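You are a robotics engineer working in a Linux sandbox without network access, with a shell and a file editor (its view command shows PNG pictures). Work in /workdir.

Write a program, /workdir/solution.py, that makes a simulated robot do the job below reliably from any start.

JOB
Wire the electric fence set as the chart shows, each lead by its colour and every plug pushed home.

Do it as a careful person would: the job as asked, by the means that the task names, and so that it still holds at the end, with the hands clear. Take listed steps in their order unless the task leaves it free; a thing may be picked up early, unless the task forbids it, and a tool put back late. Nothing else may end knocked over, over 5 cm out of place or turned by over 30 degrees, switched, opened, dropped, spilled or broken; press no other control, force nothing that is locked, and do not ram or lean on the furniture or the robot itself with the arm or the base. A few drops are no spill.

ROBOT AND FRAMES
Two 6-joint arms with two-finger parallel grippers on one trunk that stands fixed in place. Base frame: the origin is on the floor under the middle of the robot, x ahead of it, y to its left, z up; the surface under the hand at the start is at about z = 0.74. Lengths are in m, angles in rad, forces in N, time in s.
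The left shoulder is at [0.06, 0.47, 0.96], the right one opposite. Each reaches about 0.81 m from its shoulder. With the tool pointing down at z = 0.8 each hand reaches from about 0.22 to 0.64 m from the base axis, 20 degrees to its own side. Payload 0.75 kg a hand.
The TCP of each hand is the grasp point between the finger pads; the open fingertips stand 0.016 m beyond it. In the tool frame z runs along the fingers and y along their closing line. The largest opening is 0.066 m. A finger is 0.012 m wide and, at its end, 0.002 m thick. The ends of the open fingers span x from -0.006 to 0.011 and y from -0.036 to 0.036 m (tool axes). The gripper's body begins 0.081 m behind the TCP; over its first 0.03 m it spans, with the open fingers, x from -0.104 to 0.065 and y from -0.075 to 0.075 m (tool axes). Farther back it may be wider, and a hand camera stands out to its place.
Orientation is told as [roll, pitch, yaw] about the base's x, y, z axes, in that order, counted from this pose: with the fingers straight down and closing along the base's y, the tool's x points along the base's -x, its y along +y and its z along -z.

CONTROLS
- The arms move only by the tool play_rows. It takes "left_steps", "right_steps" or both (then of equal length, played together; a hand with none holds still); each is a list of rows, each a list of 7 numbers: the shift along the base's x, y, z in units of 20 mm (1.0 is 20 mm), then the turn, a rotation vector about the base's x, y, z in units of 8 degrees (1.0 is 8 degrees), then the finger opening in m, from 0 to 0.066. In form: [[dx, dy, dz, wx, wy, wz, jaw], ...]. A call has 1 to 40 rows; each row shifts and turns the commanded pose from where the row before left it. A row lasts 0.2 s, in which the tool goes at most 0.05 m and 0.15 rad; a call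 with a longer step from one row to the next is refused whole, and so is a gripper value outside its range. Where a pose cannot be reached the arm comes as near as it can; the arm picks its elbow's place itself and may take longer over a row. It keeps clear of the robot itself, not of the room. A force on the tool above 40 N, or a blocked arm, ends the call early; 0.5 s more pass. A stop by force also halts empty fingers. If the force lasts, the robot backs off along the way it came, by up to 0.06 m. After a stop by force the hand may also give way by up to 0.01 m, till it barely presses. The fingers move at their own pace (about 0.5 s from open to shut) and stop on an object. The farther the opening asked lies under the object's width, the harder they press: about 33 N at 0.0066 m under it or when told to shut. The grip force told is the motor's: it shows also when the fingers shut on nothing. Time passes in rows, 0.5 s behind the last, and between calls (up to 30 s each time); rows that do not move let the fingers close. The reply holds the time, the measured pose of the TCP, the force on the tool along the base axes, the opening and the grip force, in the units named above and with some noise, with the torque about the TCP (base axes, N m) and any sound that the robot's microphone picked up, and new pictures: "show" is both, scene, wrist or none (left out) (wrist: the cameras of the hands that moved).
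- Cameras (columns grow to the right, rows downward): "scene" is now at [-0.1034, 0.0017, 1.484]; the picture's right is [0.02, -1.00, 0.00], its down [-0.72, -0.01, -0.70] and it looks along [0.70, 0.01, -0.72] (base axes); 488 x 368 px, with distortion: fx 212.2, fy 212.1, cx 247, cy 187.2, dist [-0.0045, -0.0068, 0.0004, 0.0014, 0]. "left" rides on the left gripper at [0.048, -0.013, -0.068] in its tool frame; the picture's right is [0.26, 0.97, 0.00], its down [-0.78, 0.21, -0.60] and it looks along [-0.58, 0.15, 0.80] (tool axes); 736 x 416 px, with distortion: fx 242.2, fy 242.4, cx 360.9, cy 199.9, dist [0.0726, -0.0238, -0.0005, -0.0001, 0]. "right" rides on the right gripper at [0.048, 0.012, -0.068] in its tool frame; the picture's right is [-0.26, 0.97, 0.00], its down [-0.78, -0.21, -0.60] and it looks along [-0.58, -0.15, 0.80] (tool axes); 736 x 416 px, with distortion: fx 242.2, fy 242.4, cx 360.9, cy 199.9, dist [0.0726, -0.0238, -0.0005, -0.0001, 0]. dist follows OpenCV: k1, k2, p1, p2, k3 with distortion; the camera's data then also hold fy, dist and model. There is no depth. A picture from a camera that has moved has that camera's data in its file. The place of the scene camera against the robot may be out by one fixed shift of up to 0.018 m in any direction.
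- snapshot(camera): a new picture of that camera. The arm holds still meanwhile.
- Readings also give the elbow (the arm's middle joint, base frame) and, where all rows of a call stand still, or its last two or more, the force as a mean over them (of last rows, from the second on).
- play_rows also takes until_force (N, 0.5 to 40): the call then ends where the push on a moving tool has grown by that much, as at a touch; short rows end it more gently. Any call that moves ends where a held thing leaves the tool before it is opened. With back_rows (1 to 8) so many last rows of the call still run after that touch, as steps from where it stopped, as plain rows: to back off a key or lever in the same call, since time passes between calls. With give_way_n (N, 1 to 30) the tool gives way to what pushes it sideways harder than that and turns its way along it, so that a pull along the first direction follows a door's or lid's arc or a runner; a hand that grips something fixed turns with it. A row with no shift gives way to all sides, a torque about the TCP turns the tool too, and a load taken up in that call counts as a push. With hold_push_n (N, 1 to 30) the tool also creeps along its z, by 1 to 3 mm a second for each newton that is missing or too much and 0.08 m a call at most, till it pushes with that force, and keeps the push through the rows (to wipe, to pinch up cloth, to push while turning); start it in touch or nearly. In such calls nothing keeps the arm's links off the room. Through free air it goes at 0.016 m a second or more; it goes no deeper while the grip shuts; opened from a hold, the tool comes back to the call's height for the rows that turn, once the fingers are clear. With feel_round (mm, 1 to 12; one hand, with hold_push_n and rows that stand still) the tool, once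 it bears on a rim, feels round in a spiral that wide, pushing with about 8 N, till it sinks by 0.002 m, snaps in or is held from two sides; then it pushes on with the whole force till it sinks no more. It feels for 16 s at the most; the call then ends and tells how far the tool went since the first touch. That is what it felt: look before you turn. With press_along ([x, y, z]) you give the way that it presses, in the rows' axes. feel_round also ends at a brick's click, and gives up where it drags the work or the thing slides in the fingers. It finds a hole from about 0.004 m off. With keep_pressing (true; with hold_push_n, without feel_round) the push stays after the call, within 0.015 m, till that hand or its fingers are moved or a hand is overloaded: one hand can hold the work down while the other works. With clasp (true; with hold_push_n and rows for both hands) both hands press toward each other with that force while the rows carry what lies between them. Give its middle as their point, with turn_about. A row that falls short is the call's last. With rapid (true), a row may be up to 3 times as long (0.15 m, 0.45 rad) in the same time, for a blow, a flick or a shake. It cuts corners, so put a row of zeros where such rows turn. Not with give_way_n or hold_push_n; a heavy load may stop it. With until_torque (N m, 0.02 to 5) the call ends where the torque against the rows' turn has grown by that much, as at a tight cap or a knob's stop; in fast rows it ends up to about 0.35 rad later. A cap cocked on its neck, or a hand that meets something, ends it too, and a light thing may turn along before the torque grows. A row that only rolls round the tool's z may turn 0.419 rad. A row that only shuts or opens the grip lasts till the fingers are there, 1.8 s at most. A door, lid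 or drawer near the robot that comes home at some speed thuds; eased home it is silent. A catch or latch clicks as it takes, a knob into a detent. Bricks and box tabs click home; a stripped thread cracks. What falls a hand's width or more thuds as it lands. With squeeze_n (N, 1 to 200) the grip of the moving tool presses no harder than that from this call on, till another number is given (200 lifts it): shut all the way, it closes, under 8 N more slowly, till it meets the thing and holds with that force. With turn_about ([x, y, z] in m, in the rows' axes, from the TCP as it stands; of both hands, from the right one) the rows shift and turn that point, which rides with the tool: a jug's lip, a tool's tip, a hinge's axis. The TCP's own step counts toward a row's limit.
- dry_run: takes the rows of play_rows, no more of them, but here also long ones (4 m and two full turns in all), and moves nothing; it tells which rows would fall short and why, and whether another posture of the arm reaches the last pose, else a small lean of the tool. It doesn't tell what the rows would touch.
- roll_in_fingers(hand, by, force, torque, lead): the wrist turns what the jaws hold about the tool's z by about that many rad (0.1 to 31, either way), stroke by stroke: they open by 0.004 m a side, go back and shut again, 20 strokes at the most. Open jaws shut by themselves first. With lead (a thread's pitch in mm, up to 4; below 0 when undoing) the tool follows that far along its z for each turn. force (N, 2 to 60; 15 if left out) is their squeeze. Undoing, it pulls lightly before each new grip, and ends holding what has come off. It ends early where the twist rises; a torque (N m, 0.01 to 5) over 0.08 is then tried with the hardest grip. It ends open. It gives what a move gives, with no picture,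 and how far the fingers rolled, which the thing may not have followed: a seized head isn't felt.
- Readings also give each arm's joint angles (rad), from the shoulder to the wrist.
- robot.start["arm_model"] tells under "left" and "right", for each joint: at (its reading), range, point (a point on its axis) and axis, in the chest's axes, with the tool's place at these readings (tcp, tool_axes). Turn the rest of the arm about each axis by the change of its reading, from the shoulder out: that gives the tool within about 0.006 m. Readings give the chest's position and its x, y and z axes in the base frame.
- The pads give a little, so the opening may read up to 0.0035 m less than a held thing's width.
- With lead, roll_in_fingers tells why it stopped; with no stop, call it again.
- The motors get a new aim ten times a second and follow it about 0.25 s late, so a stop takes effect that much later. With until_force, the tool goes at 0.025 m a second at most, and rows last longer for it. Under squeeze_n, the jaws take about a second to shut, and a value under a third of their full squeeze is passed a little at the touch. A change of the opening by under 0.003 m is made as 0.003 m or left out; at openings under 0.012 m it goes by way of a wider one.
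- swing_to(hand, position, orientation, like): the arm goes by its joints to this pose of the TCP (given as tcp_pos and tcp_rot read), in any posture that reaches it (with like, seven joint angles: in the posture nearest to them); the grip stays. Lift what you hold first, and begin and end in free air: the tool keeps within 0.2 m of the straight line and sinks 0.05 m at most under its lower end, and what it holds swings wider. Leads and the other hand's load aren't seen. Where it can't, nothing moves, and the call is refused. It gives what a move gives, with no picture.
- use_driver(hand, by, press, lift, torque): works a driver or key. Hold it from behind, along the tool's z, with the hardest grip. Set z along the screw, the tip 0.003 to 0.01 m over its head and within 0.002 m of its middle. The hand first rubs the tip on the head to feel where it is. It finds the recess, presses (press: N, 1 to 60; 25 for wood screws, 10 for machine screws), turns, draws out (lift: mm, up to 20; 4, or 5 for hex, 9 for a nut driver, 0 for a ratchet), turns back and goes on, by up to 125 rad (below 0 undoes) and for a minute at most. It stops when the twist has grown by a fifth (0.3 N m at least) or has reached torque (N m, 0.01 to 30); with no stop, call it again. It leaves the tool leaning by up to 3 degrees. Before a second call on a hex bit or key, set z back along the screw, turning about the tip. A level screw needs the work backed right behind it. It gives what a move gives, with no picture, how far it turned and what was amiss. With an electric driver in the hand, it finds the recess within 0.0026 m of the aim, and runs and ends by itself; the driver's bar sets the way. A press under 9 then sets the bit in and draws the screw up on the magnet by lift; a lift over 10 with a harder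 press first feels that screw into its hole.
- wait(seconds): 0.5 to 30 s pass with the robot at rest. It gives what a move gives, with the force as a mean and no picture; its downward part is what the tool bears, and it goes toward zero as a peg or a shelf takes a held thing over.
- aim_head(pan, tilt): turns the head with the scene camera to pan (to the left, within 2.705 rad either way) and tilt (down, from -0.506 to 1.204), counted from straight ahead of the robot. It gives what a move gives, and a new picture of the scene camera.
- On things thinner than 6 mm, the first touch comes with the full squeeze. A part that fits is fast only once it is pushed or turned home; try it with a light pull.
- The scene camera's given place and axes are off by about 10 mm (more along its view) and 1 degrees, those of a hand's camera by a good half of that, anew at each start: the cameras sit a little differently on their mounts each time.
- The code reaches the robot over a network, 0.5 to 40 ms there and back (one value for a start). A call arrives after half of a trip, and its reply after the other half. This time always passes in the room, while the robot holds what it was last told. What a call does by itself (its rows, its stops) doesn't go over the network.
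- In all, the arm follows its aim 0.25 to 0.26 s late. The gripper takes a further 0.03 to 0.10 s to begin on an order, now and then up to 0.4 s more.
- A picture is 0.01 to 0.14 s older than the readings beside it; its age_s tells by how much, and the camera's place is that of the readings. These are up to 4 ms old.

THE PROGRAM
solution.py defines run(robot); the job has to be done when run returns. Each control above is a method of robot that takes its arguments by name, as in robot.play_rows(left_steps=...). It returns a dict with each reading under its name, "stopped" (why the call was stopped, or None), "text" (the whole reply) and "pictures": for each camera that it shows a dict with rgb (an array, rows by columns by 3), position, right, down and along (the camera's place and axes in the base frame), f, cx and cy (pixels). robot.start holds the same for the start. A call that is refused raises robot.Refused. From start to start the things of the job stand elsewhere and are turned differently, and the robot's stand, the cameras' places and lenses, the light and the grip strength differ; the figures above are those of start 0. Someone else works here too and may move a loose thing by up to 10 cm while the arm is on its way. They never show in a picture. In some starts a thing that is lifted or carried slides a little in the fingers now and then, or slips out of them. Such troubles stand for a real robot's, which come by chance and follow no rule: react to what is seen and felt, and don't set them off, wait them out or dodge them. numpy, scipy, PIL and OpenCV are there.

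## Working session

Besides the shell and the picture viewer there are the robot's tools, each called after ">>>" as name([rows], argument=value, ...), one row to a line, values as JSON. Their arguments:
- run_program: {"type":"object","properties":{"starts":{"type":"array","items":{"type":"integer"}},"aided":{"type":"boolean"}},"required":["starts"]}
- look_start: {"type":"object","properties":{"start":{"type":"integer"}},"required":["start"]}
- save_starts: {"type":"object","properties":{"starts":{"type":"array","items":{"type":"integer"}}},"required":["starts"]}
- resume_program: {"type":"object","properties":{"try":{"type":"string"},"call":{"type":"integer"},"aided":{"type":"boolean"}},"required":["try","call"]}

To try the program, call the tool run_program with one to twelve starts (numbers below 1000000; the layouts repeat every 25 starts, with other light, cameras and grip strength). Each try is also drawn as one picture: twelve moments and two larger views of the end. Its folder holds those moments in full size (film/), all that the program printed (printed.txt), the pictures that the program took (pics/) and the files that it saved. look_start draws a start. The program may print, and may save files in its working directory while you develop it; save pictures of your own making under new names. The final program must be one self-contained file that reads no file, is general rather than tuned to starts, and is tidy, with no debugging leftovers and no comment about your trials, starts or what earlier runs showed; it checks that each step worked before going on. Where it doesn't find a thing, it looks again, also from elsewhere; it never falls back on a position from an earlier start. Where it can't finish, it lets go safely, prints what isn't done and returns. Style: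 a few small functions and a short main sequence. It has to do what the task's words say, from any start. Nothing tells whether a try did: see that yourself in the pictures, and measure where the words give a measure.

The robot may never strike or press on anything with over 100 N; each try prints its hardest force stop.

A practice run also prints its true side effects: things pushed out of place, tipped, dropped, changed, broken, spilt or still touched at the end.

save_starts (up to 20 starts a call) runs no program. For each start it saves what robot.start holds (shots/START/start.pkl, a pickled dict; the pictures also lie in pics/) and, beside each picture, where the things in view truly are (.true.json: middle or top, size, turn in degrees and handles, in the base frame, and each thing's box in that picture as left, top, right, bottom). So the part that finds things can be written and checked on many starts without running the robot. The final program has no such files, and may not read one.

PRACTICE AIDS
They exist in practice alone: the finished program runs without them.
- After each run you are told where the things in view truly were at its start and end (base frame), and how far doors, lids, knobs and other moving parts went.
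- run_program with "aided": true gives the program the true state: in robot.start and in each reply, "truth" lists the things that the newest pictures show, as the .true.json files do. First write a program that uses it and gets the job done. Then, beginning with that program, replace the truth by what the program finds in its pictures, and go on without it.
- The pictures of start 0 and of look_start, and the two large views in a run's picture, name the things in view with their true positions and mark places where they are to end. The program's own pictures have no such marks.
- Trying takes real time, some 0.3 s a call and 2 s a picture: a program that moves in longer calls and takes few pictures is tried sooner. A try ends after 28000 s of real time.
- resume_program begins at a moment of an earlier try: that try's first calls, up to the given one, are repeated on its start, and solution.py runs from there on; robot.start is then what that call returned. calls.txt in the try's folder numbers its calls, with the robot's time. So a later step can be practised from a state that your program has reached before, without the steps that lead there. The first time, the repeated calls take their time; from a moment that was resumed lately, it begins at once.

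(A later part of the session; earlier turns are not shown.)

View /workdir/view/sc0.png

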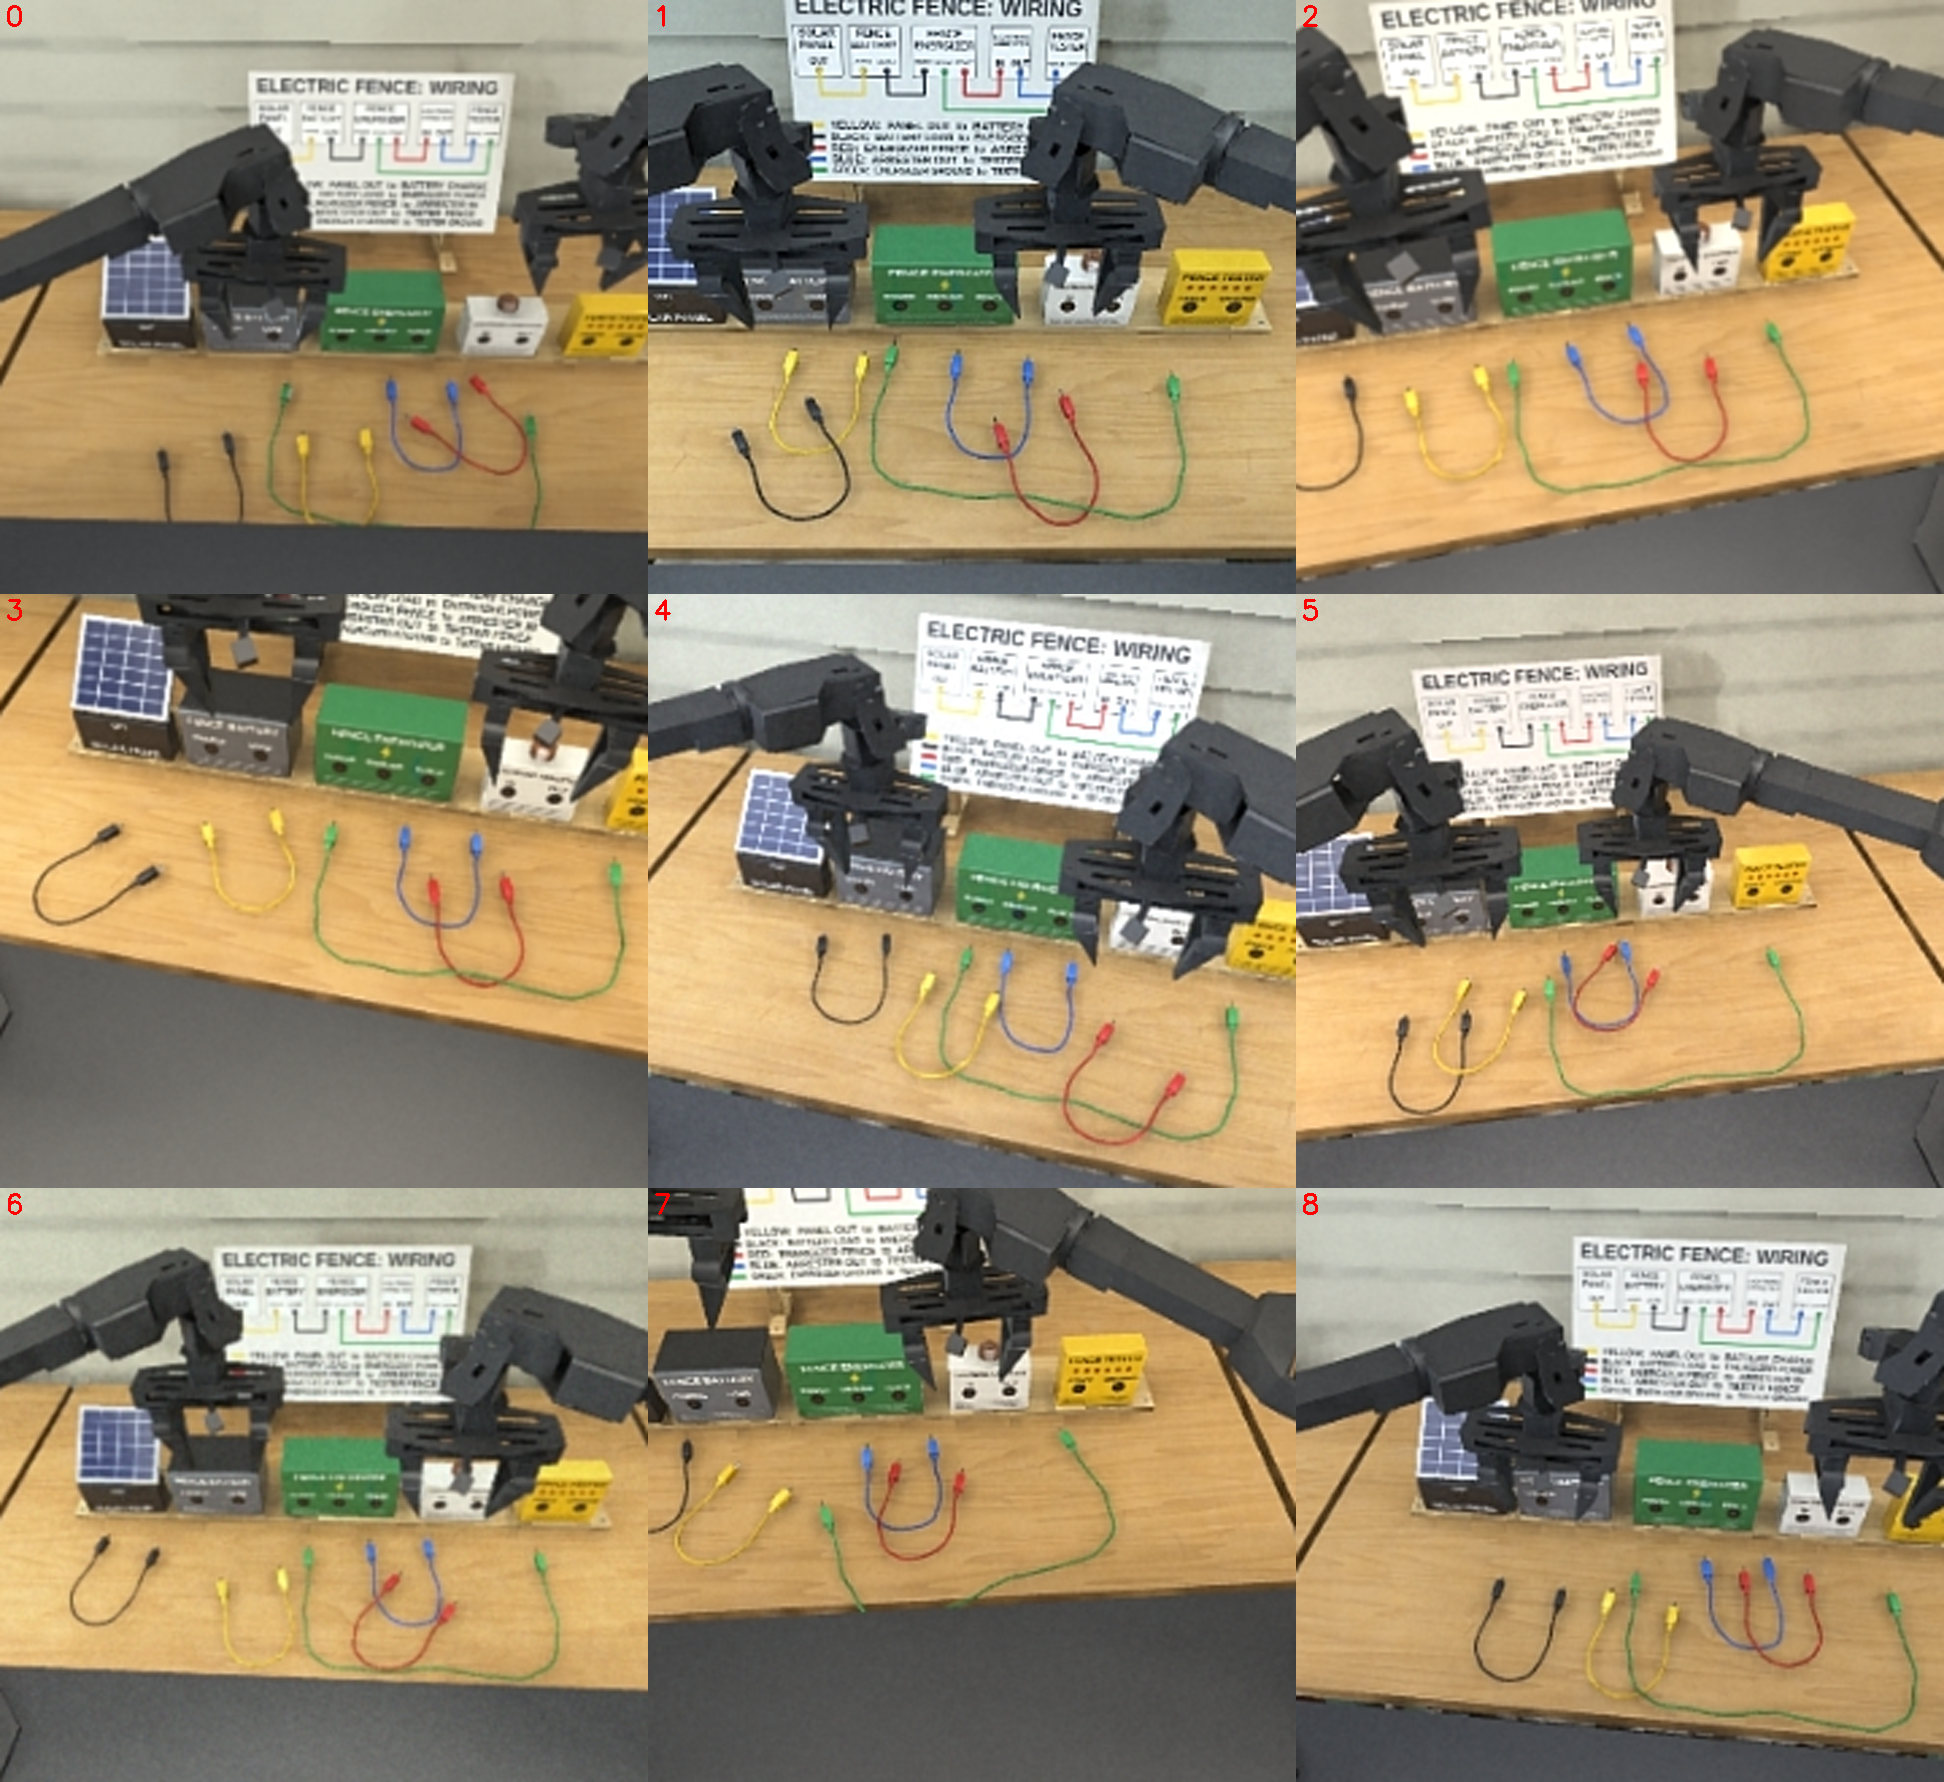

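View /workdir/view/sc1.png

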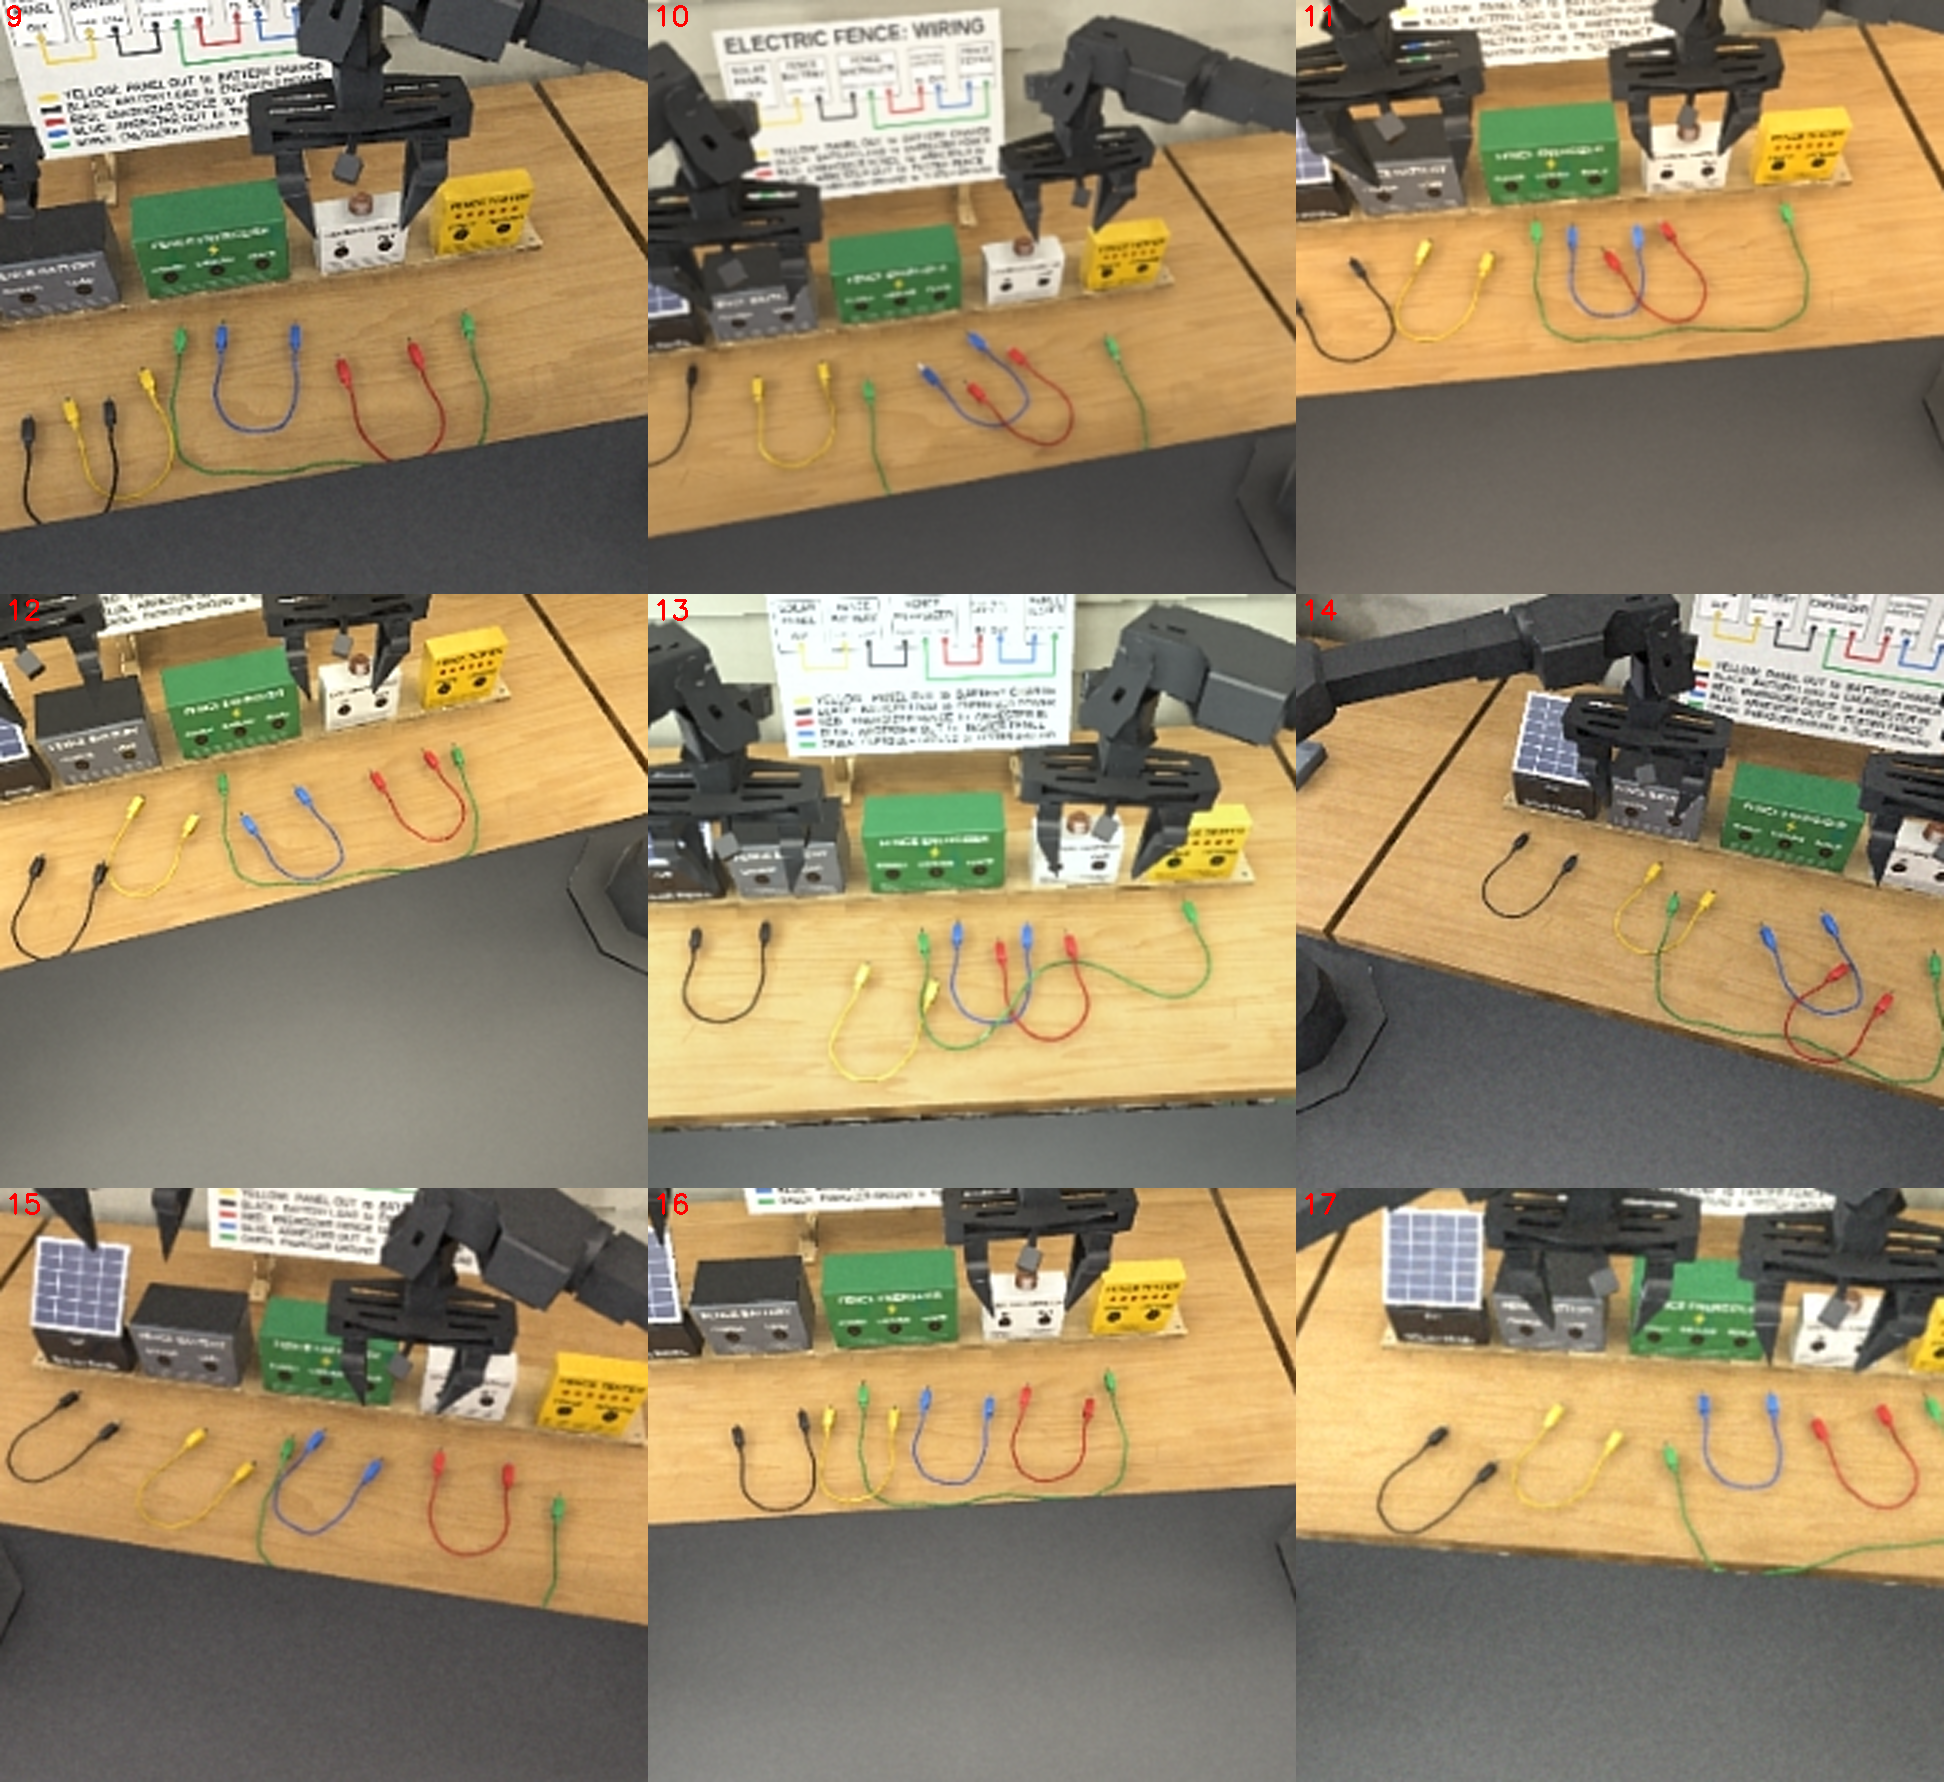

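View /workdir/view/sc2.png

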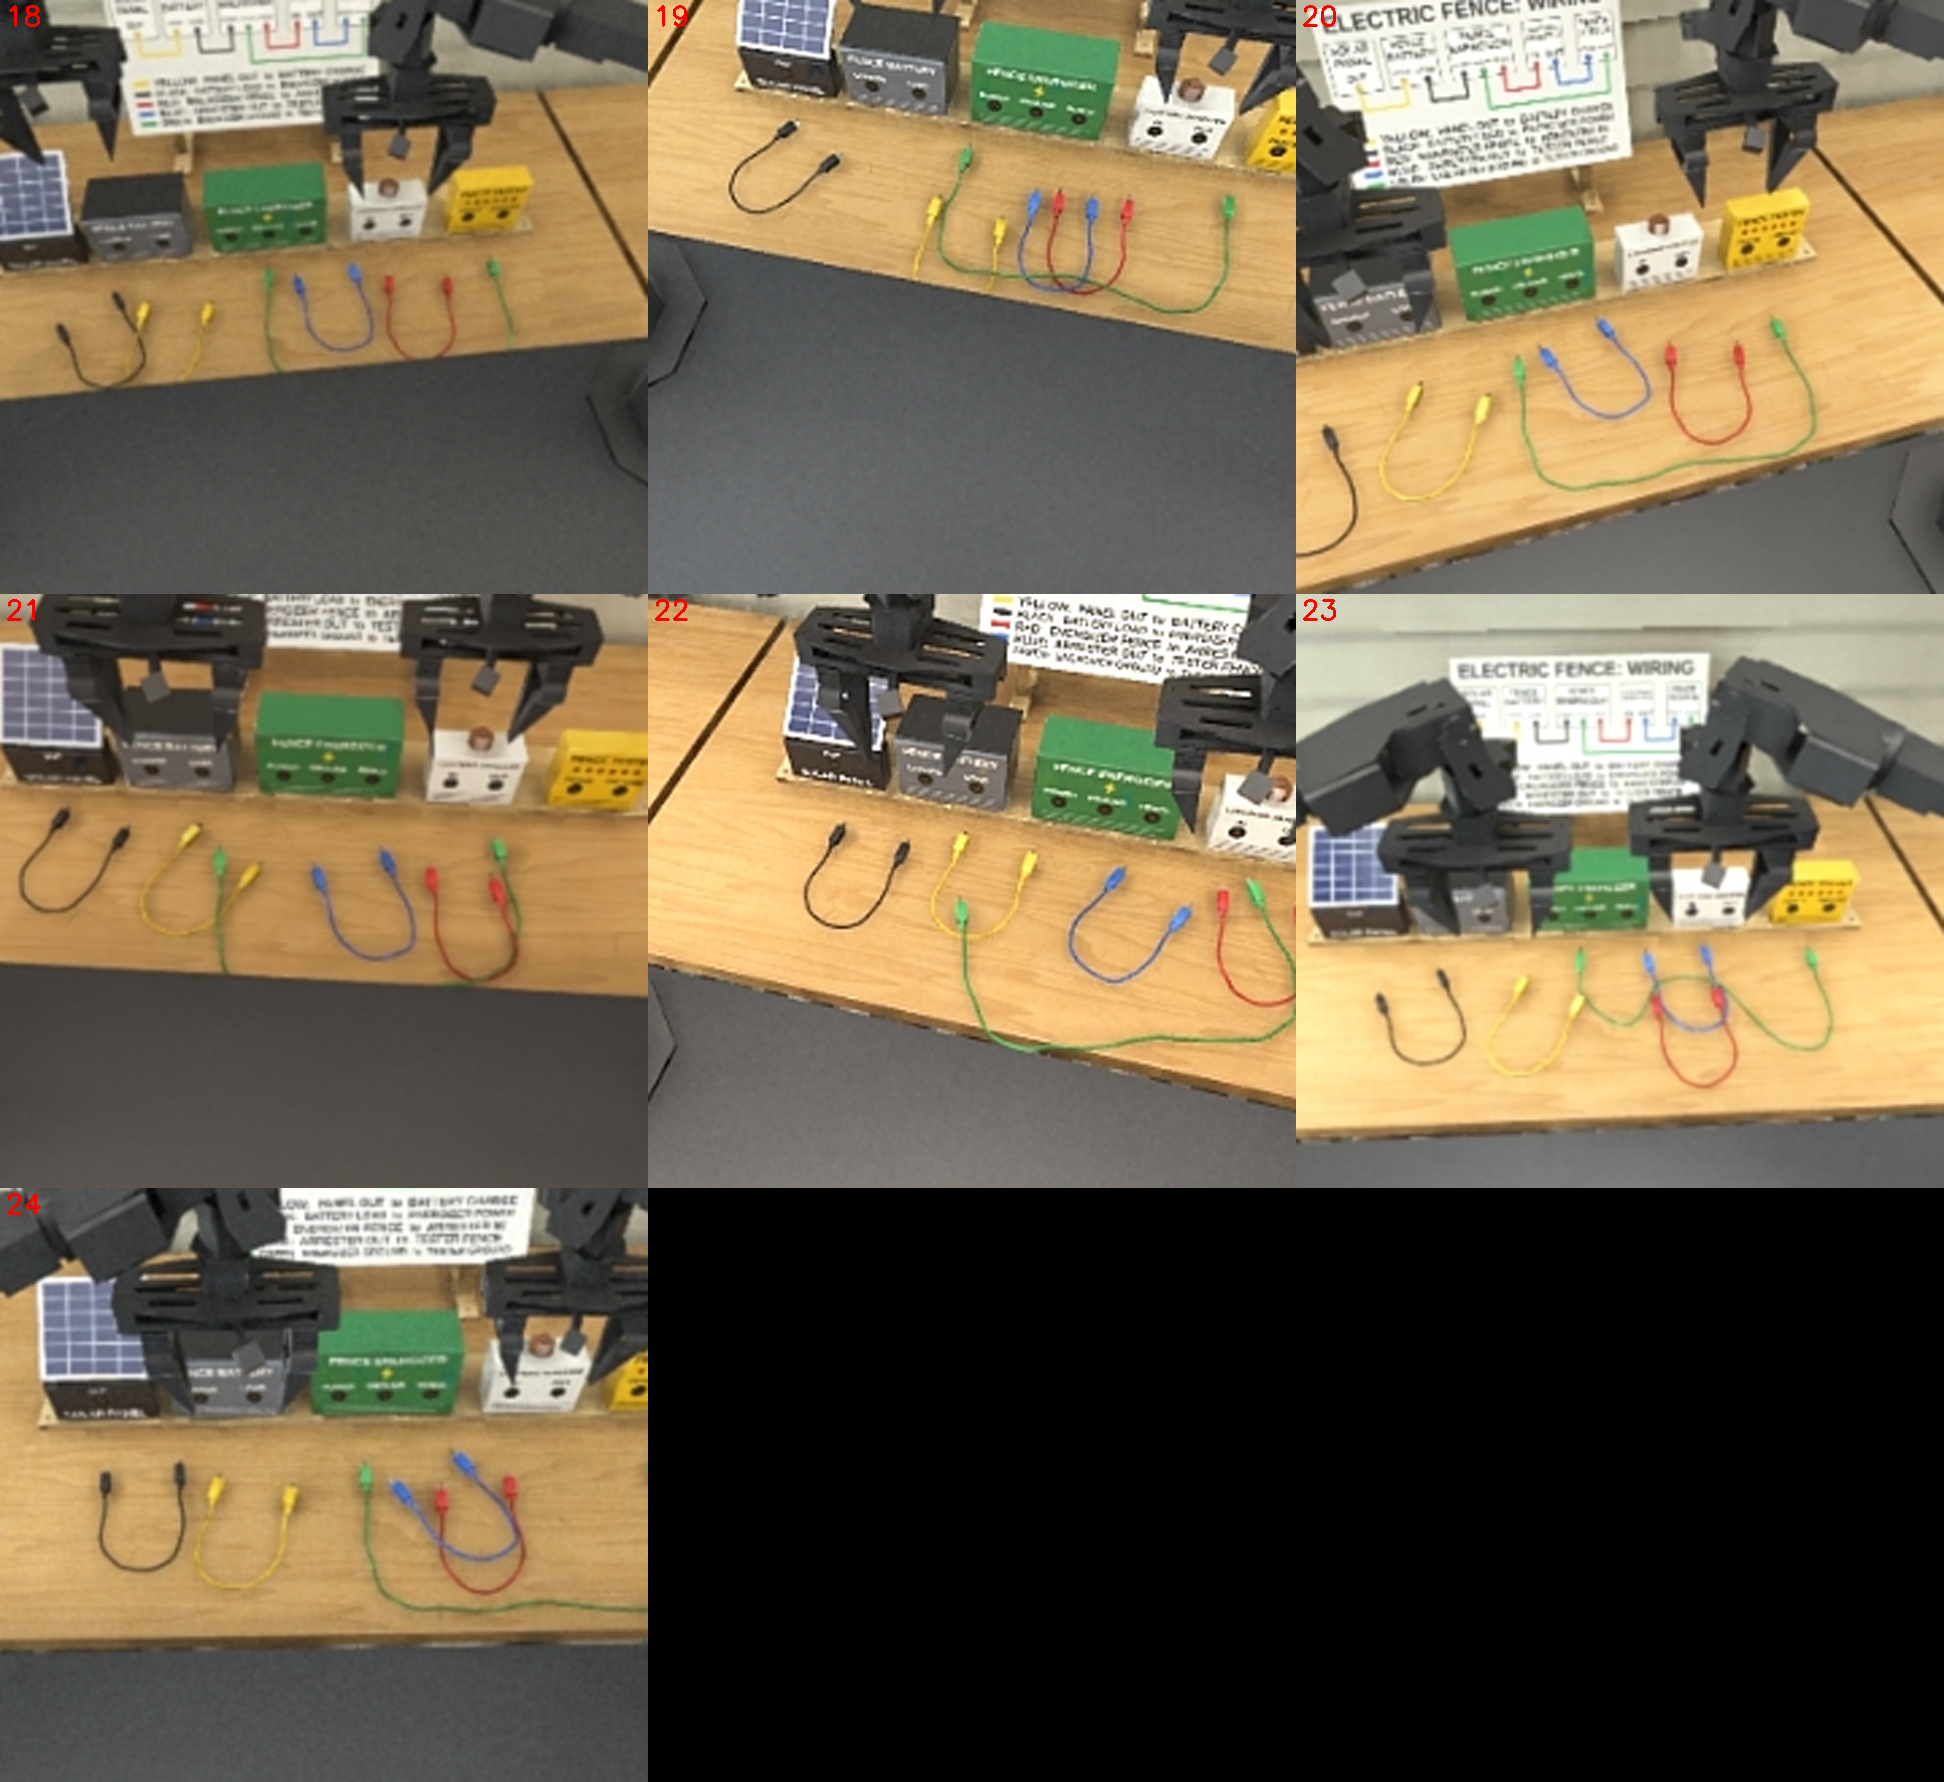

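```bash
cd /workdir; python3 -c "
import json,pickle
for s in range(25):
    t=json.load(open(f'shots/{s}/pics/000_scene.true.json'))['things']
    d=pickle.load(open(f'shots/{s}/start.pkl','rb'))
    print(s,' '.join('%s(%.2f,%.2f,%.3f,%d,%d)'%(x['name'][:3],*x['centre'],x['yaw']+90,x['tilt']) for x in t if 'plug' in x['name']),set(x['name'] for x in t if 'plug' not in x['name'] and 'lead' not in x['name']))
for s in range(25):
    d=pickle.load(open(f'shots/{s}/start.pkl','rb'))
    print(s,d['left_tcp_pos'],d['right_tcp_pos'],d['chest position'],d['head pan, tilt'],d['pictures']['scene']['position'],d['pictures']['scene']['f'],d['pictures']['scene']['rgb'].shape,d['pictures']['left']['f'],d['pictures']['right']['f'],d['pictures']['left']['rgb'].shape)
" | cut -c1-330
```

```text
0 yel(0.33,0.03,0.746,3,90) yel(0.34,-0.06,0.746,5,90) bla(0.30,0.23,0.746,19,90) bla(0.33,0.14,0.746,19,90) red(0.37,-0.14,0.747,50,87) red(0.45,-0.24,0.746,33,90) blu(0.43,-0.11,0.746,0,90) blu(0.43,-0.20,0.746,0,90) gre(0.43,0.06,0.746,-7,90) gre(0.38,-0.31,0.746,-8,90) set()
1 yel(0.49,0.21,0.746,-4,90) yel(0.48,0.12,0.746,-4,90) bla(0.37,0.26,0.746,31,90) bla(0.41,0.17,0.747,31,87) red(0.38,-0.06,0.747,13,88) red(0.42,-0.14,0.746,11,90) blu(0.49,-0.01,0.746,-6,90) blu(0.48,-0.10,0.746,-5,90) gre(0.50,0.08,0.746,-8,90) gre(0.45,-0.29,0.746,-8,90) set()
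2 yel(0.43,0.13,0.746,14,90) yel(0.46,0.04,0.746,14,90) bla(0.45,0.31,0.746,12,90) bla(0.47,0.21,0.746,12,90) red(0.42,-0.17,0.746,-5,90) red(0.42,-0.27,0.746,-5,90) blu(0.47,-0.08,0.746,13,90) blu(0.49,-0.18,0.746,13,90) gre(0.46,-0.00,0.746,1,90) gre(0.46,-0.37,0.746,1,90) set()
3 yel(0.43,0.28,0.746,27,90) yel(0.48,0.20,0.746,27,90) bla(0.41,0.40,0.746,-38,90) bla(0.35,0.33,0.746,-38,90) red(0.41,-0.03,0.747,13,87) red(0.43,-0.12,0.746,14,90) blu(0.48,0.02,0.746,4,90) blu(0.49,-0.07,0.746,5,90) gre(0.47,0.12,0.746,2,90) gre(0.48,-0.26,0.746,1,90) set()
4 yel(0.43,0.17,0.746,-8,90) yel(0.42,0.07,0.746,-9,90) bla(0.47,0.34,0.746,14,90) bla(0.49,0.25,0.746,14,90) red(0.41,-0.08,0.746,-24,90) red(0.35,-0.17,0.747,-30,88) blu(0.50,0.07,0.746,1,90) blu(0.50,-0.03,0.746,1,90) gre(0.49,0.12,0.746,-3,90) gre(0.47,-0.24,0.746,-3,90) set()
5 yel(0.44,0.18,0.746,-20,90) yel(0.41,0.09,0.746,-21,90) bla(0.38,0.26,0.746,-2,90) bla(0.38,0.17,0.746,-2,90) red(0.48,-0.07,0.746,-39,90) red(0.42,-0.13,0.746,-31,90) blu(0.47,0.01,0.746,5,90) blu(0.49,-0.09,0.746,4,90) gre(0.42,0.04,0.746,3,90) gre(0.44,-0.33,0.746,3,90) set()
6 yel(0.35,0.19,0.746,15,90) yel(0.38,0.10,0.746,15,90) bla(0.43,0.41,0.746,-13,90) bla(0.41,0.31,0.746,-13,90) red(0.38,-0.08,0.747,-38,87) red(0.33,-0.16,0.746,-38,90) blu(0.44,-0.04,0.746,6,90) blu(0.45,-0.14,0.746,6,90) gre(0.42,0.06,0.746,3,90) gre(0.42,-0.31,0.746,0,90) set()
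7 yel(0.45,0.29,0.746,-31,90) yel(0.40,0.21,0.746,-31,90) bla(0.48,0.46,0.746,9,90) bla(0.50,0.37,0.746,9,90) red(0.44,0.06,0.747,-13,89) red(0.42,-0.03,0.746,-14,90) blu(0.47,0.10,0.746,3,90) blu(0.48,0.00,0.746,4,90) gre(0.37,0.15,0.746,19,90) gre(0.49,-0.20,0.746,19,90) set()
8 yel(0.40,0.08,0.746,-10,90) yel(0.39,-0.01,0.746,-9,90) bla(0.41,0.24,0.746,-6,90) bla(0.40,0.15,0.746,-6,90) red(0.46,-0.12,0.746,1,90) red(0.46,-0.21,0.746,1,90) blu(0.48,-0.06,0.746,7,90) blu(0.49,-0.15,0.746,7,90) gre(0.44,0.04,0.746,0,90) gre(0.44,-0.33,0.746,1,90) set()
9 yel(0.35,0.20,0.746,16,90) yel(0.38,0.11,0.746,16,90) bla(0.34,0.25,0.746,3,90) bla(0.34,0.16,0.746,3,90) red(0.35,-0.12,0.746,4,90) red(0.35,-0.22,0.746,4,90) blu(0.43,0.01,0.746,-10,90) blu(0.41,-0.08,0.746,-10,90) gre(0.43,0.07,0.746,-8,90) gre(0.39,-0.30,0.746,-8,90) set()
10 yel(0.41,0.18,0.746,6,90) yel(0.42,0.09,0.746,6,90) bla(0.45,0.37,0.746,0,90) bla(0.45,0.28,0.746,0,90) red(0.35,-0.12,0.747,30,87) red(0.40,-0.20,0.746,32,90) blu(0.39,-0.06,0.746,30,90) blu(0.44,-0.14,0.746,30,90) gre(0.38,0.02,0.746,2,90) gre(0.39,-0.35,0.746,2,90) set()
11 yel(0.43,0.20,0.746,-19,90) yel(0.40,0.11,0.746,-19,90) bla(0.36,0.37,0.746,33,90) bla(0.41,0.29,0.746,33,90) red(0.39,-0.06,0.747,26,88) red(0.43,-0.15,0.746,21,90) blu(0.44,-0.01,0.746,-4,90) blu(0.43,-0.10,0.746,-2,90) gre(0.45,0.04,0.746,-1,90) gre(0.45,-0.33,0.746,-1,90) set()
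12 yel(0.44,0.14,0.746,-36,90) yel(0.38,0.06,0.746,-36,90) bla(0.37,0.29,0.746,-23,90) bla(0.34,0.20,0.746,-23,90) red(0.39,-0.23,0.746,11,90) red(0.41,-0.32,0.746,11,90) blu(0.36,-0.02,0.746,18,90) blu(0.39,-0.11,0.746,19,90) gre(0.45,0.00,0.746,-7,90) gre(0.40,-0.36,0.746,-7,90) set()
13 yel(0.41,0.11,0.746,-19,90) yel(0.38,0.02,0.746,-19,90) bla(0.49,0.34,0.746,4,90) bla(0.49,0.25,0.746,4,90) red(0.44,-0.07,0.746,4,90) red(0.45,-0.17,0.746,4,90) blu(0.48,-0.02,0.746,-5,90) blu(0.47,-0.11,0.746,-5,90) gre(0.46,0.03,0.746,6,90) gre(0.50,-0.34,0.746,6,90) set()
14 yel(0.48,0.14,0.746,-18,90) yel(0.45,0.05,0.746,-18,90) bla(0.48,0.36,0.746,-14,90) bla(0.46,0.27,0.746,-14,90) red(0.38,-0.15,0.747,-38,89) red(0.35,-0.21,0.746,-27,90) blu(0.41,-0.04,0.746,29,90) blu(0.46,-0.12,0.746,31,90) gre(0.43,0.10,0.747,2,88) gre(0.43,-0.27,0.746,3,90) set()
15 yel(0.40,0.28,0.746,-29,90) yel(0.35,0.20,0.746,-29,90) bla(0.44,0.49,0.746,-30,90) bla(0.39,0.41,0.746,-30,90) red(0.42,-0.06,0.746,-3,90) red(0.41,-0.16,0.746,-3,90) blu(0.43,0.11,0.746,-24,90) blu(0.39,0.02,0.746,-24,90) gre(0.41,0.15,0.746,-6,90) gre(0.37,-0.22,0.746,-6,90) set()
16 yel(0.38,0.16,0.746,-5,90) yel(0.37,0.07,0.746,-5,90) bla(0.35,0.29,0.746,12,90) bla(0.37,0.20,0.746,12,90) red(0.40,-0.13,0.746,-18,90) red(0.37,-0.22,0.746,-18,90) blu(0.40,0.02,0.746,-12,90) blu(0.38,-0.07,0.746,-12,90) gre(0.42,0.11,0.746,0,90) gre(0.41,-0.26,0.746,0,90) set()
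17 yel(0.44,0.15,0.746,-24,90) yel(0.40,0.06,0.746,-24,90) bla(0.39,0.30,0.746,-34,90) bla(0.34,0.22,0.746,-34,90) red(0.44,-0.21,0.746,19,90) red(0.47,-0.30,0.746,19,90) blu(0.47,-0.06,0.746,5,90) blu(0.48,-0.15,0.746,5,90) gre(0.38,-0.01,0.746,17,90) gre(0.49,-0.36,0.746,17,90) set()
18 yel(0.35,0.21,0.747,-11,87) yel(0.34,0.11,0.746,-16,90) bla(0.33,0.34,0.746,27,90) bla(0.38,0.26,0.746,26,90) red(0.36,-0.18,0.746,-9,90) red(0.35,-0.27,0.746,-9,90) blu(0.38,-0.03,0.746,9,90) blu(0.39,-0.12,0.746,9,90) gre(0.40,0.02,0.746,-3,90) gre(0.38,-0.35,0.746,-3,90) set()
19 yel(0.34,0.17,0.746,-2,90) yel(0.33,0.08,0.746,3,90) bla(0.43,0.41,0.746,-30,90) bla(0.39,0.33,0.746,-30,90) red(0.39,0.01,0.746,0,90) red(0.40,-0.09,0.746,-2,90) blu(0.38,0.04,0.746,-2,90) blu(0.39,-0.04,0.746,3,90) gre(0.44,0.15,0.746,-1,90) gre(0.43,-0.22,0.746,-1,90) set()
20 yel(0.45,0.09,0.746,-27,90) yel(0.41,0.00,0.746,-27,90) bla(0.39,0.28,0.746,17,90) bla(0.41,0.19,0.746,17,90) red(0.42,-0.26,0.746,-16,90) red(0.40,-0.35,0.746,-16,90) blu(0.47,-0.09,0.746,18,90) blu(0.49,-0.18,0.746,18,90) gre(0.46,-0.05,0.746,-4,90) gre(0.43,-0.42,0.746,-4,90) set()
21 yel(0.42,0.19,0.746,-28,90) yel(0.36,0.10,0.746,-30,90) bla(0.44,0.37,0.746,-17,90) bla(0.41,0.28,0.746,-17,90) red(0.38,-0.13,0.746,6,90) red(0.36,-0.21,0.747,11,88) blu(0.37,0.02,0.746,20,90) blu(0.40,-0.07,0.746,20,90) gre(0.39,0.15,0.747,9,88) gre(0.43,-0.22,0.746,8,90) set()
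22 yel(0.49,0.18,0.746,-6,90) yel(0.48,0.09,0.746,-6,90) bla(0.47,0.35,0.746,-6,90) bla(0.46,0.26,0.746,-6,90) red(0.48,-0.15,0.746,1,90) red(0.48,-0.25,0.746,1,90) blu(0.48,-0.02,0.746,-26,90) blu(0.44,-0.11,0.746,-26,90) gre(0.38,0.16,0.747,18,88) gre(0.50,-0.19,0.746,22,90) set()
23 yel(0.45,0.12,0.746,-23,90) yel(0.41,0.03,0.747,-23,90) bla(0.42,0.33,0.746,28,90) bla(0.47,0.24,0.746,28,90) red(0.41,-0.08,0.746,6,90) red(0.42,-0.18,0.746,6,90) blu(0.49,-0.08,0.747,8,90) blu(0.50,-0.17,0.746,8,90) gre(0.50,0.03,0.746,-2,90) gre(0.48,-0.34,0.746,-2,90) set()
24 yel(0.44,0.13,0.746,-10,90) yel(0.42,0.03,0.746,-10,90) bla(0.45,0.27,0.746,7,90) bla(0.46,0.18,0.746,7,90) red(0.41,-0.15,0.746,-6,90) red(0.43,-0.24,0.746,-2,90) blu(0.43,-0.10,0.747,30,89) blu(0.47,-0.18,0.746,31,90) gre(0.45,-0.06,0.746,0,90) gre(0.45,-0.43,0.746,0,90) set()
0 [0.284, 0.052, 1.046] [0.3272, -0.2592, 1.0882] [0.0001, -0.0001, 0.9602] [0.016, 0.801] [-0.1034  0.0017  1.484 ] 212.2 (368, 488, 3) 242.2 242.2 (416, 736, 3)
1 [0.3224, 0.1446, 1.0211] [0.3391, -0.0948, 1.0196] [0.0001, -0.0001, 0.9601] [-0.007, 0.792] [-1.0280e-01 -6.0000e-04  1.4849e+00] 254.5 (368, 488, 3) 242.2 242.2 (416, 736, 3)
2 [0.2816, 0.0658, 1.0847] [0.3493, -0.2288, 1.0215] [0.0, -0.0001, 0.96] [-0.19, 0.792] [-0.1047 -0.0196  1.4848] 249.1 (368, 488, 3) 242.2 242.2 (416, 736, 3)
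3 [0.3136, 0.1629, 1.0881] [0.3415, -0.0859, 1.02] [0.0002, 0.0, 0.96] [0.215, 0.935] [-0.1159  0.02    1.4708] 262.7 (368, 488, 3) 242.2 242.2 (416, 736, 3)
4 [0.3666, 0.2008, 1.0213] [0.2805, -0.0642, 1.0448] [0.0, -0.0001, 0.9601] [0.225, 0.777] [-0.1043  0.0235  1.4866] 241.5 (368, 488, 3) 242.2 242.2 (416, 736, 3)
5 [0.2682, 0.1082, 1.0769] [0.3389, -0.0963, 1.0198] [-0.0, 0.0, 0.96] [-0.112, 0.789] [-0.1031 -0.0116  1.4853] 207.3 (368, 488, 3) 242.2 242.2 (416, 736, 3)
6 [0.3267, 0.1336, 1.0585] [0.2655, -0.1136, 1.0662] [-0.0001, 0.0, 0.9603] [0.052, 0.805] [-0.1037  0.0054  1.4837] 202.7 (368, 488, 3) 242.2 242.2 (416, 736, 3)
7 [0.2922, 0.1995, 1.1442] [0.3501, -0.0397, 1.0194] [0.0001, 0.0, 0.9598] [-0.045, 0.899] [-0.1109 -0.0043  1.4742] 233.6 (368, 488, 3) 242.2 242.2 (416, 736, 3)
8 [0.3269, 0.1335, 1.0208] [0.3039, -0.1804, 1.0733] [-0.0001, 0.0001, 0.9599] [0.099, 0.766] [-0.1016  0.0105  1.4876] 220.3 (368, 488, 3) 242.2 242.2 (416, 736, 3)
9 [0.3664, 0.1996, 1.0211] [0.2684, -0.1063, 1.0844] [0.0001, -0.0, 0.9601] [-0.169, 0.908] [-0.1128 -0.0161  1.4735] 252.4 (368, 488, 3) 242.2 242.2 (416, 736, 3)
10 [0.2701, 0.1037, 1.0892] [0.3522, -0.2244, 1.0428] [0.0001, 0.0001, 0.96] [-0.182, 0.84] [-0.1078 -0.0181  1.48  ] 219.8 (368, 488, 3) 242.2 242.2 (416, 736, 3)
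11 [0.2624, 0.1216, 1.0857] [0.3258, -0.1346, 1.0204] [-0.0, -0.0001, 0.9601] [-0.101, 1.009] [-0.1207 -0.0088  1.4642] 230.5 (368, 488, 3) 242.2 242.2 (416, 736, 3)
12 [0.3259, 0.1367, 1.0583] [0.321, -0.1465, 1.0207] [-0.0002, -0.0001, 0.96] [-0.255, 1.091] [-0.1305 -0.0198  1.4574] 209.2 (368, 488, 3) 242.2 242.2 (416, 736, 3)
13 [0.3148, 0.1608, 1.0439] [0.3219, -0.1453, 1.0422] [0.0001, 0.0002, 0.96] [-0.037, 0.834] [-0.1059 -0.0036  1.4805] 247.9 (368, 488, 3) 242.2 242.2 (416, 736, 3)
14 [0.324, 0.1401, 1.0448] [0.2602, -0.1255, 1.0803] [-0.0001, 0.0, 0.96] [0.29, 0.888] [-0.114   0.0277  1.4751] 227.2 (368, 488, 3) 242.2 242.2 (416, 736, 3)
15 [0.3312, 0.2549, 1.1199] [0.288, -0.0058, 1.0194] [-0.0001, -0.0001, 0.9598] [0.171, 0.977] [-0.1187  0.0152  1.4669] 232.7 (368, 488, 3) 242.2 242.2 (416, 736, 3)
16 [0.3257, 0.2623, 1.1141] [0.2763, -0.0826, 1.055] [0.0002, -0.0001, 0.96] [-0.068, 1.065] [-0.1256 -0.0054  1.4595] 214.7 (368, 488, 3) 242.2 242.2 (416, 736, 3)
17 [0.2806, 0.0676, 1.0877] [0.2631, -0.1194, 1.0803] [-0.0, 0.0001, 0.96] [0.103, 0.988] [-0.1189  0.0092  1.4659] 247.5 (368, 488, 3) 242.2 242.2 (416, 736, 3)
18 [0.3026, 0.1826, 1.1153] [0.2607, -0.1237, 1.073] [-0.0, 0.0001, 0.9601] [-0.124, 0.967] [-0.1172 -0.0112  1.4679] 199.8 (368, 488, 3) 242.2 242.2 (416, 736, 3)
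19 [0.3046, 0.1794, 1.1003] [0.335, -0.1088, 1.0199] [-0.0, 0.0001, 0.96] [0.211, 1.08] [-0.1288  0.0168  1.4582] 226.6 (368, 488, 3) 242.2 242.2 (416, 736, 3)
20 [0.2816, 0.0643, 1.0741] [0.3506, -0.2703, 1.0847] [0.0001, 0.0, 0.9601] [-0.284, 0.813] [-0.1084 -0.0289  1.4827] 239.9 (368, 488, 3) 242.2 242.2 (416, 736, 3)
21 [0.259, 0.1291, 1.0962] [0.3316, -0.1199, 1.0508] [0.0, -0.0, 0.9602] [0.051, 0.99] [-0.1187  0.0045  1.4658] 243.7 (368, 488, 3) 242.2 242.2 (416, 736, 3)
22 [0.3047, 0.1796, 1.0722] [0.2766, -0.0796, 1.0827] [0.0002, 0.0, 0.9601] [0.237, 0.902] [-0.1139  0.0226  1.4738] 262.2 (368, 488, 3) 242.2 242.2 (416, 736, 3)
23 [0.2704, 0.1015, 1.0904] [0.2702, -0.1014, 1.0942] [0.0, 0.0001, 0.9601] [-0.037, 0.761] [-0.1007 -0.0038  1.4882] 214.0 (368, 488, 3) 242.2 242.2 (416, 736, 3)
24 [0.282, 0.0583, 1.0718] [0.3561, -0.2167, 1.0215] [0.0001, -0.0001, 0.96] [-0.024, 0.92] [-0.1124 -0.0023  1.4723] 263.6 (368, 488, 3) 242.2 242.2 (416, 736, 3)
```

```bash
cd /workdir; cat > dev/geo.py <<'E'
import numpy as np,cv2,pickle
def ray(p,uv):
    K=np.array([[p['f'],0,p['cx']],[0,p['fy'],p['cy']],[0,0,1]])
    n=cv2.undistortPoints(np.array(uv,float).reshape(-1,1,2),K,np.array(p['dist'],float)).reshape(-1,2)
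    R=np.array([p['right'],p['down'],p['along']])
    return np.c_[n,np.ones(len(n))]@R
def onz(p,uv,z):
    r=ray(p,uv);return p['position']+r*((z-p['position'][2])/r[:,2])[:,None]
E
python3 -c "
import sys;sys.path.insert(0,'dev')
from geo import *
d=pickle.load(open('shots/0/start.pkl','rb'))
s=d['pictures']['scene']
c=lambda x,y:(130+x/2.7-.3,80+y/2.7-.3)
print(onz(s,[c(106,347),c(195,347),c(322,352),c(438,352),c(462,355),c(541,355),c(565,357),c(100,357)],0.75))
print(onz(d['pictures']['left'],[(312,188),(392,197),(292,184)],0.75))
print(onz(d['pictures']['right'],[(330,145),(396,143),(303,154)],0.75))
"
```

```text
[[ 0.47405991  0.35450997  0.75      ]
 [ 0.47639968  0.20908762  0.75      ]
 [ 0.46943647  0.00204917  0.75      ]
 [ 0.47242231 -0.18521404  0.75      ]
 [ 0.46693573 -0.22296492  0.75      ]
 [ 0.4689363  -0.34990378  0.75      ]
 [ 0.46549214 -0.3873436   0.75      ]
 [ 0.45356922  0.35863312  0.75      ]]
[[ 0.49215888  0.02090245  0.75      ]
 [ 0.47629043  0.16723349  0.75      ]
 [ 0.49225407 -0.01414963  0.75      ]]
[[ 0.43475138 -0.34849805  0.75      ]
 [ 0.46012643 -0.23422075  0.75      ]
 [ 0.43928159 -0.40190507  0.75      ]]
```

```bash
cd /workdir; cat > solution.py <<'E'
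import numpy as np, pickle, os, time
from scipy.spatial.transform import Rotation as Rot
R0=np.diag([-1.,1,-1])
def rot(rpy): return Rot.from_euler('xyz',rpy).as_matrix()@R0
LOG=[]
def run(robot):
    print(os.getcwd(), os.path.exists('/workdir/dev/geo.py'), [a for a in dir(robot) if not a.startswith('_')])
    st=robot.start
    cmd={h:(np.array(st[h+'_tcp_pos']),rot(st[h+'_tcp_rot'])) for h in('left','right')}
    def go(h,p,rpy,jaw=0.066,show='wrist',**kw):
        p=np.array(p,float);R=rot(np.radians(rpy))
        d=p-cmd[h][0];w=Rot.from_matrix(R@cmd[h][1].T).as_rotvec()
        n=int(max(1,np.ceil(np.linalg.norm(d)/0.025),np.ceil(np.linalg.norm(w)/0.1)))
        rows=[[*(d/n/0.02),*(np.degrees(w)/n/8),jaw]]*n+[[0,0,0,0,0,0,jaw]]*2
        r=robot.play_rows(**{h+'_steps':[[float(x) for x in q] for q in rows]},show=show,**kw)
        cmd[h]=(p,R)
        print(h,p,rpy,'->',r[h+'_tcp_pos'],np.degrees(r[h+'_tcp_rot']).round(1),r[h+'_wrist_force'],r['stopped'],r['time'])
        LOG.append(r);return r
    go('right',[0.35,-0.45,1.05],[0,0,0],show='none')
    r=go('left',[0.33,0.45,1.05],[0,0,0],show='scene')
    print(r['text'])
    go('left',[0.36,0.28,0.92],[0,-20,0])
    go('left',[0.38,0.28,0.82],[0,-30,0])
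    go('left',[0.43,0.28,0.79],[0,-30,0])
    go('left',[0.43,0.28,0.79],[0,-30,0],jaw=0.013)
    go('left',[0.43,0.18,0.79],[0,-30,0],jaw=0.013)
    go('left',[0.43,0.08,0.79],[0,-30,0],jaw=0.013)
    go('left',[0.43,0.08,0.79],[0,-45,0],jaw=0.013)
    go('left',[0.43,0.08,0.79],[0,-15,0],jaw=0.013)
    go('left',[0.43,-0.05,0.79],[0,-30,0],jaw=0.013)
    go('left',[0.42,-0.05,0.79],[0,-30,0],jaw=0.066)
    go('left',[0.34,0.03,0.79],[0,-30,0],jaw=0.04)
    go('left',[0.34,0.03,0.79],[0,0,0],jaw=0.04)
    go('left',[0.33,0.45,1.0],[0,0,0],show='none')
    go('right',[0.38,-0.3,0.85],[0,-30,0])
    go('right',[0.42,-0.4,0.79],[0,-30,0])
    go('right',[0.42,-0.27,0.79],[0,-30,0])
    go('right',[0.42,-0.11,0.79],[0,-30,0])
    go('right',[0.38,-0.11,0.85],[0,-60,0])
    go('right',[0.35,-0.45,1.05],[0,0,0],show='none')
    for hand in('left','right'):
        pass
    pickle.dump(LOG,open('log.pkl','wb'))
E
```

```text
(no output)
```

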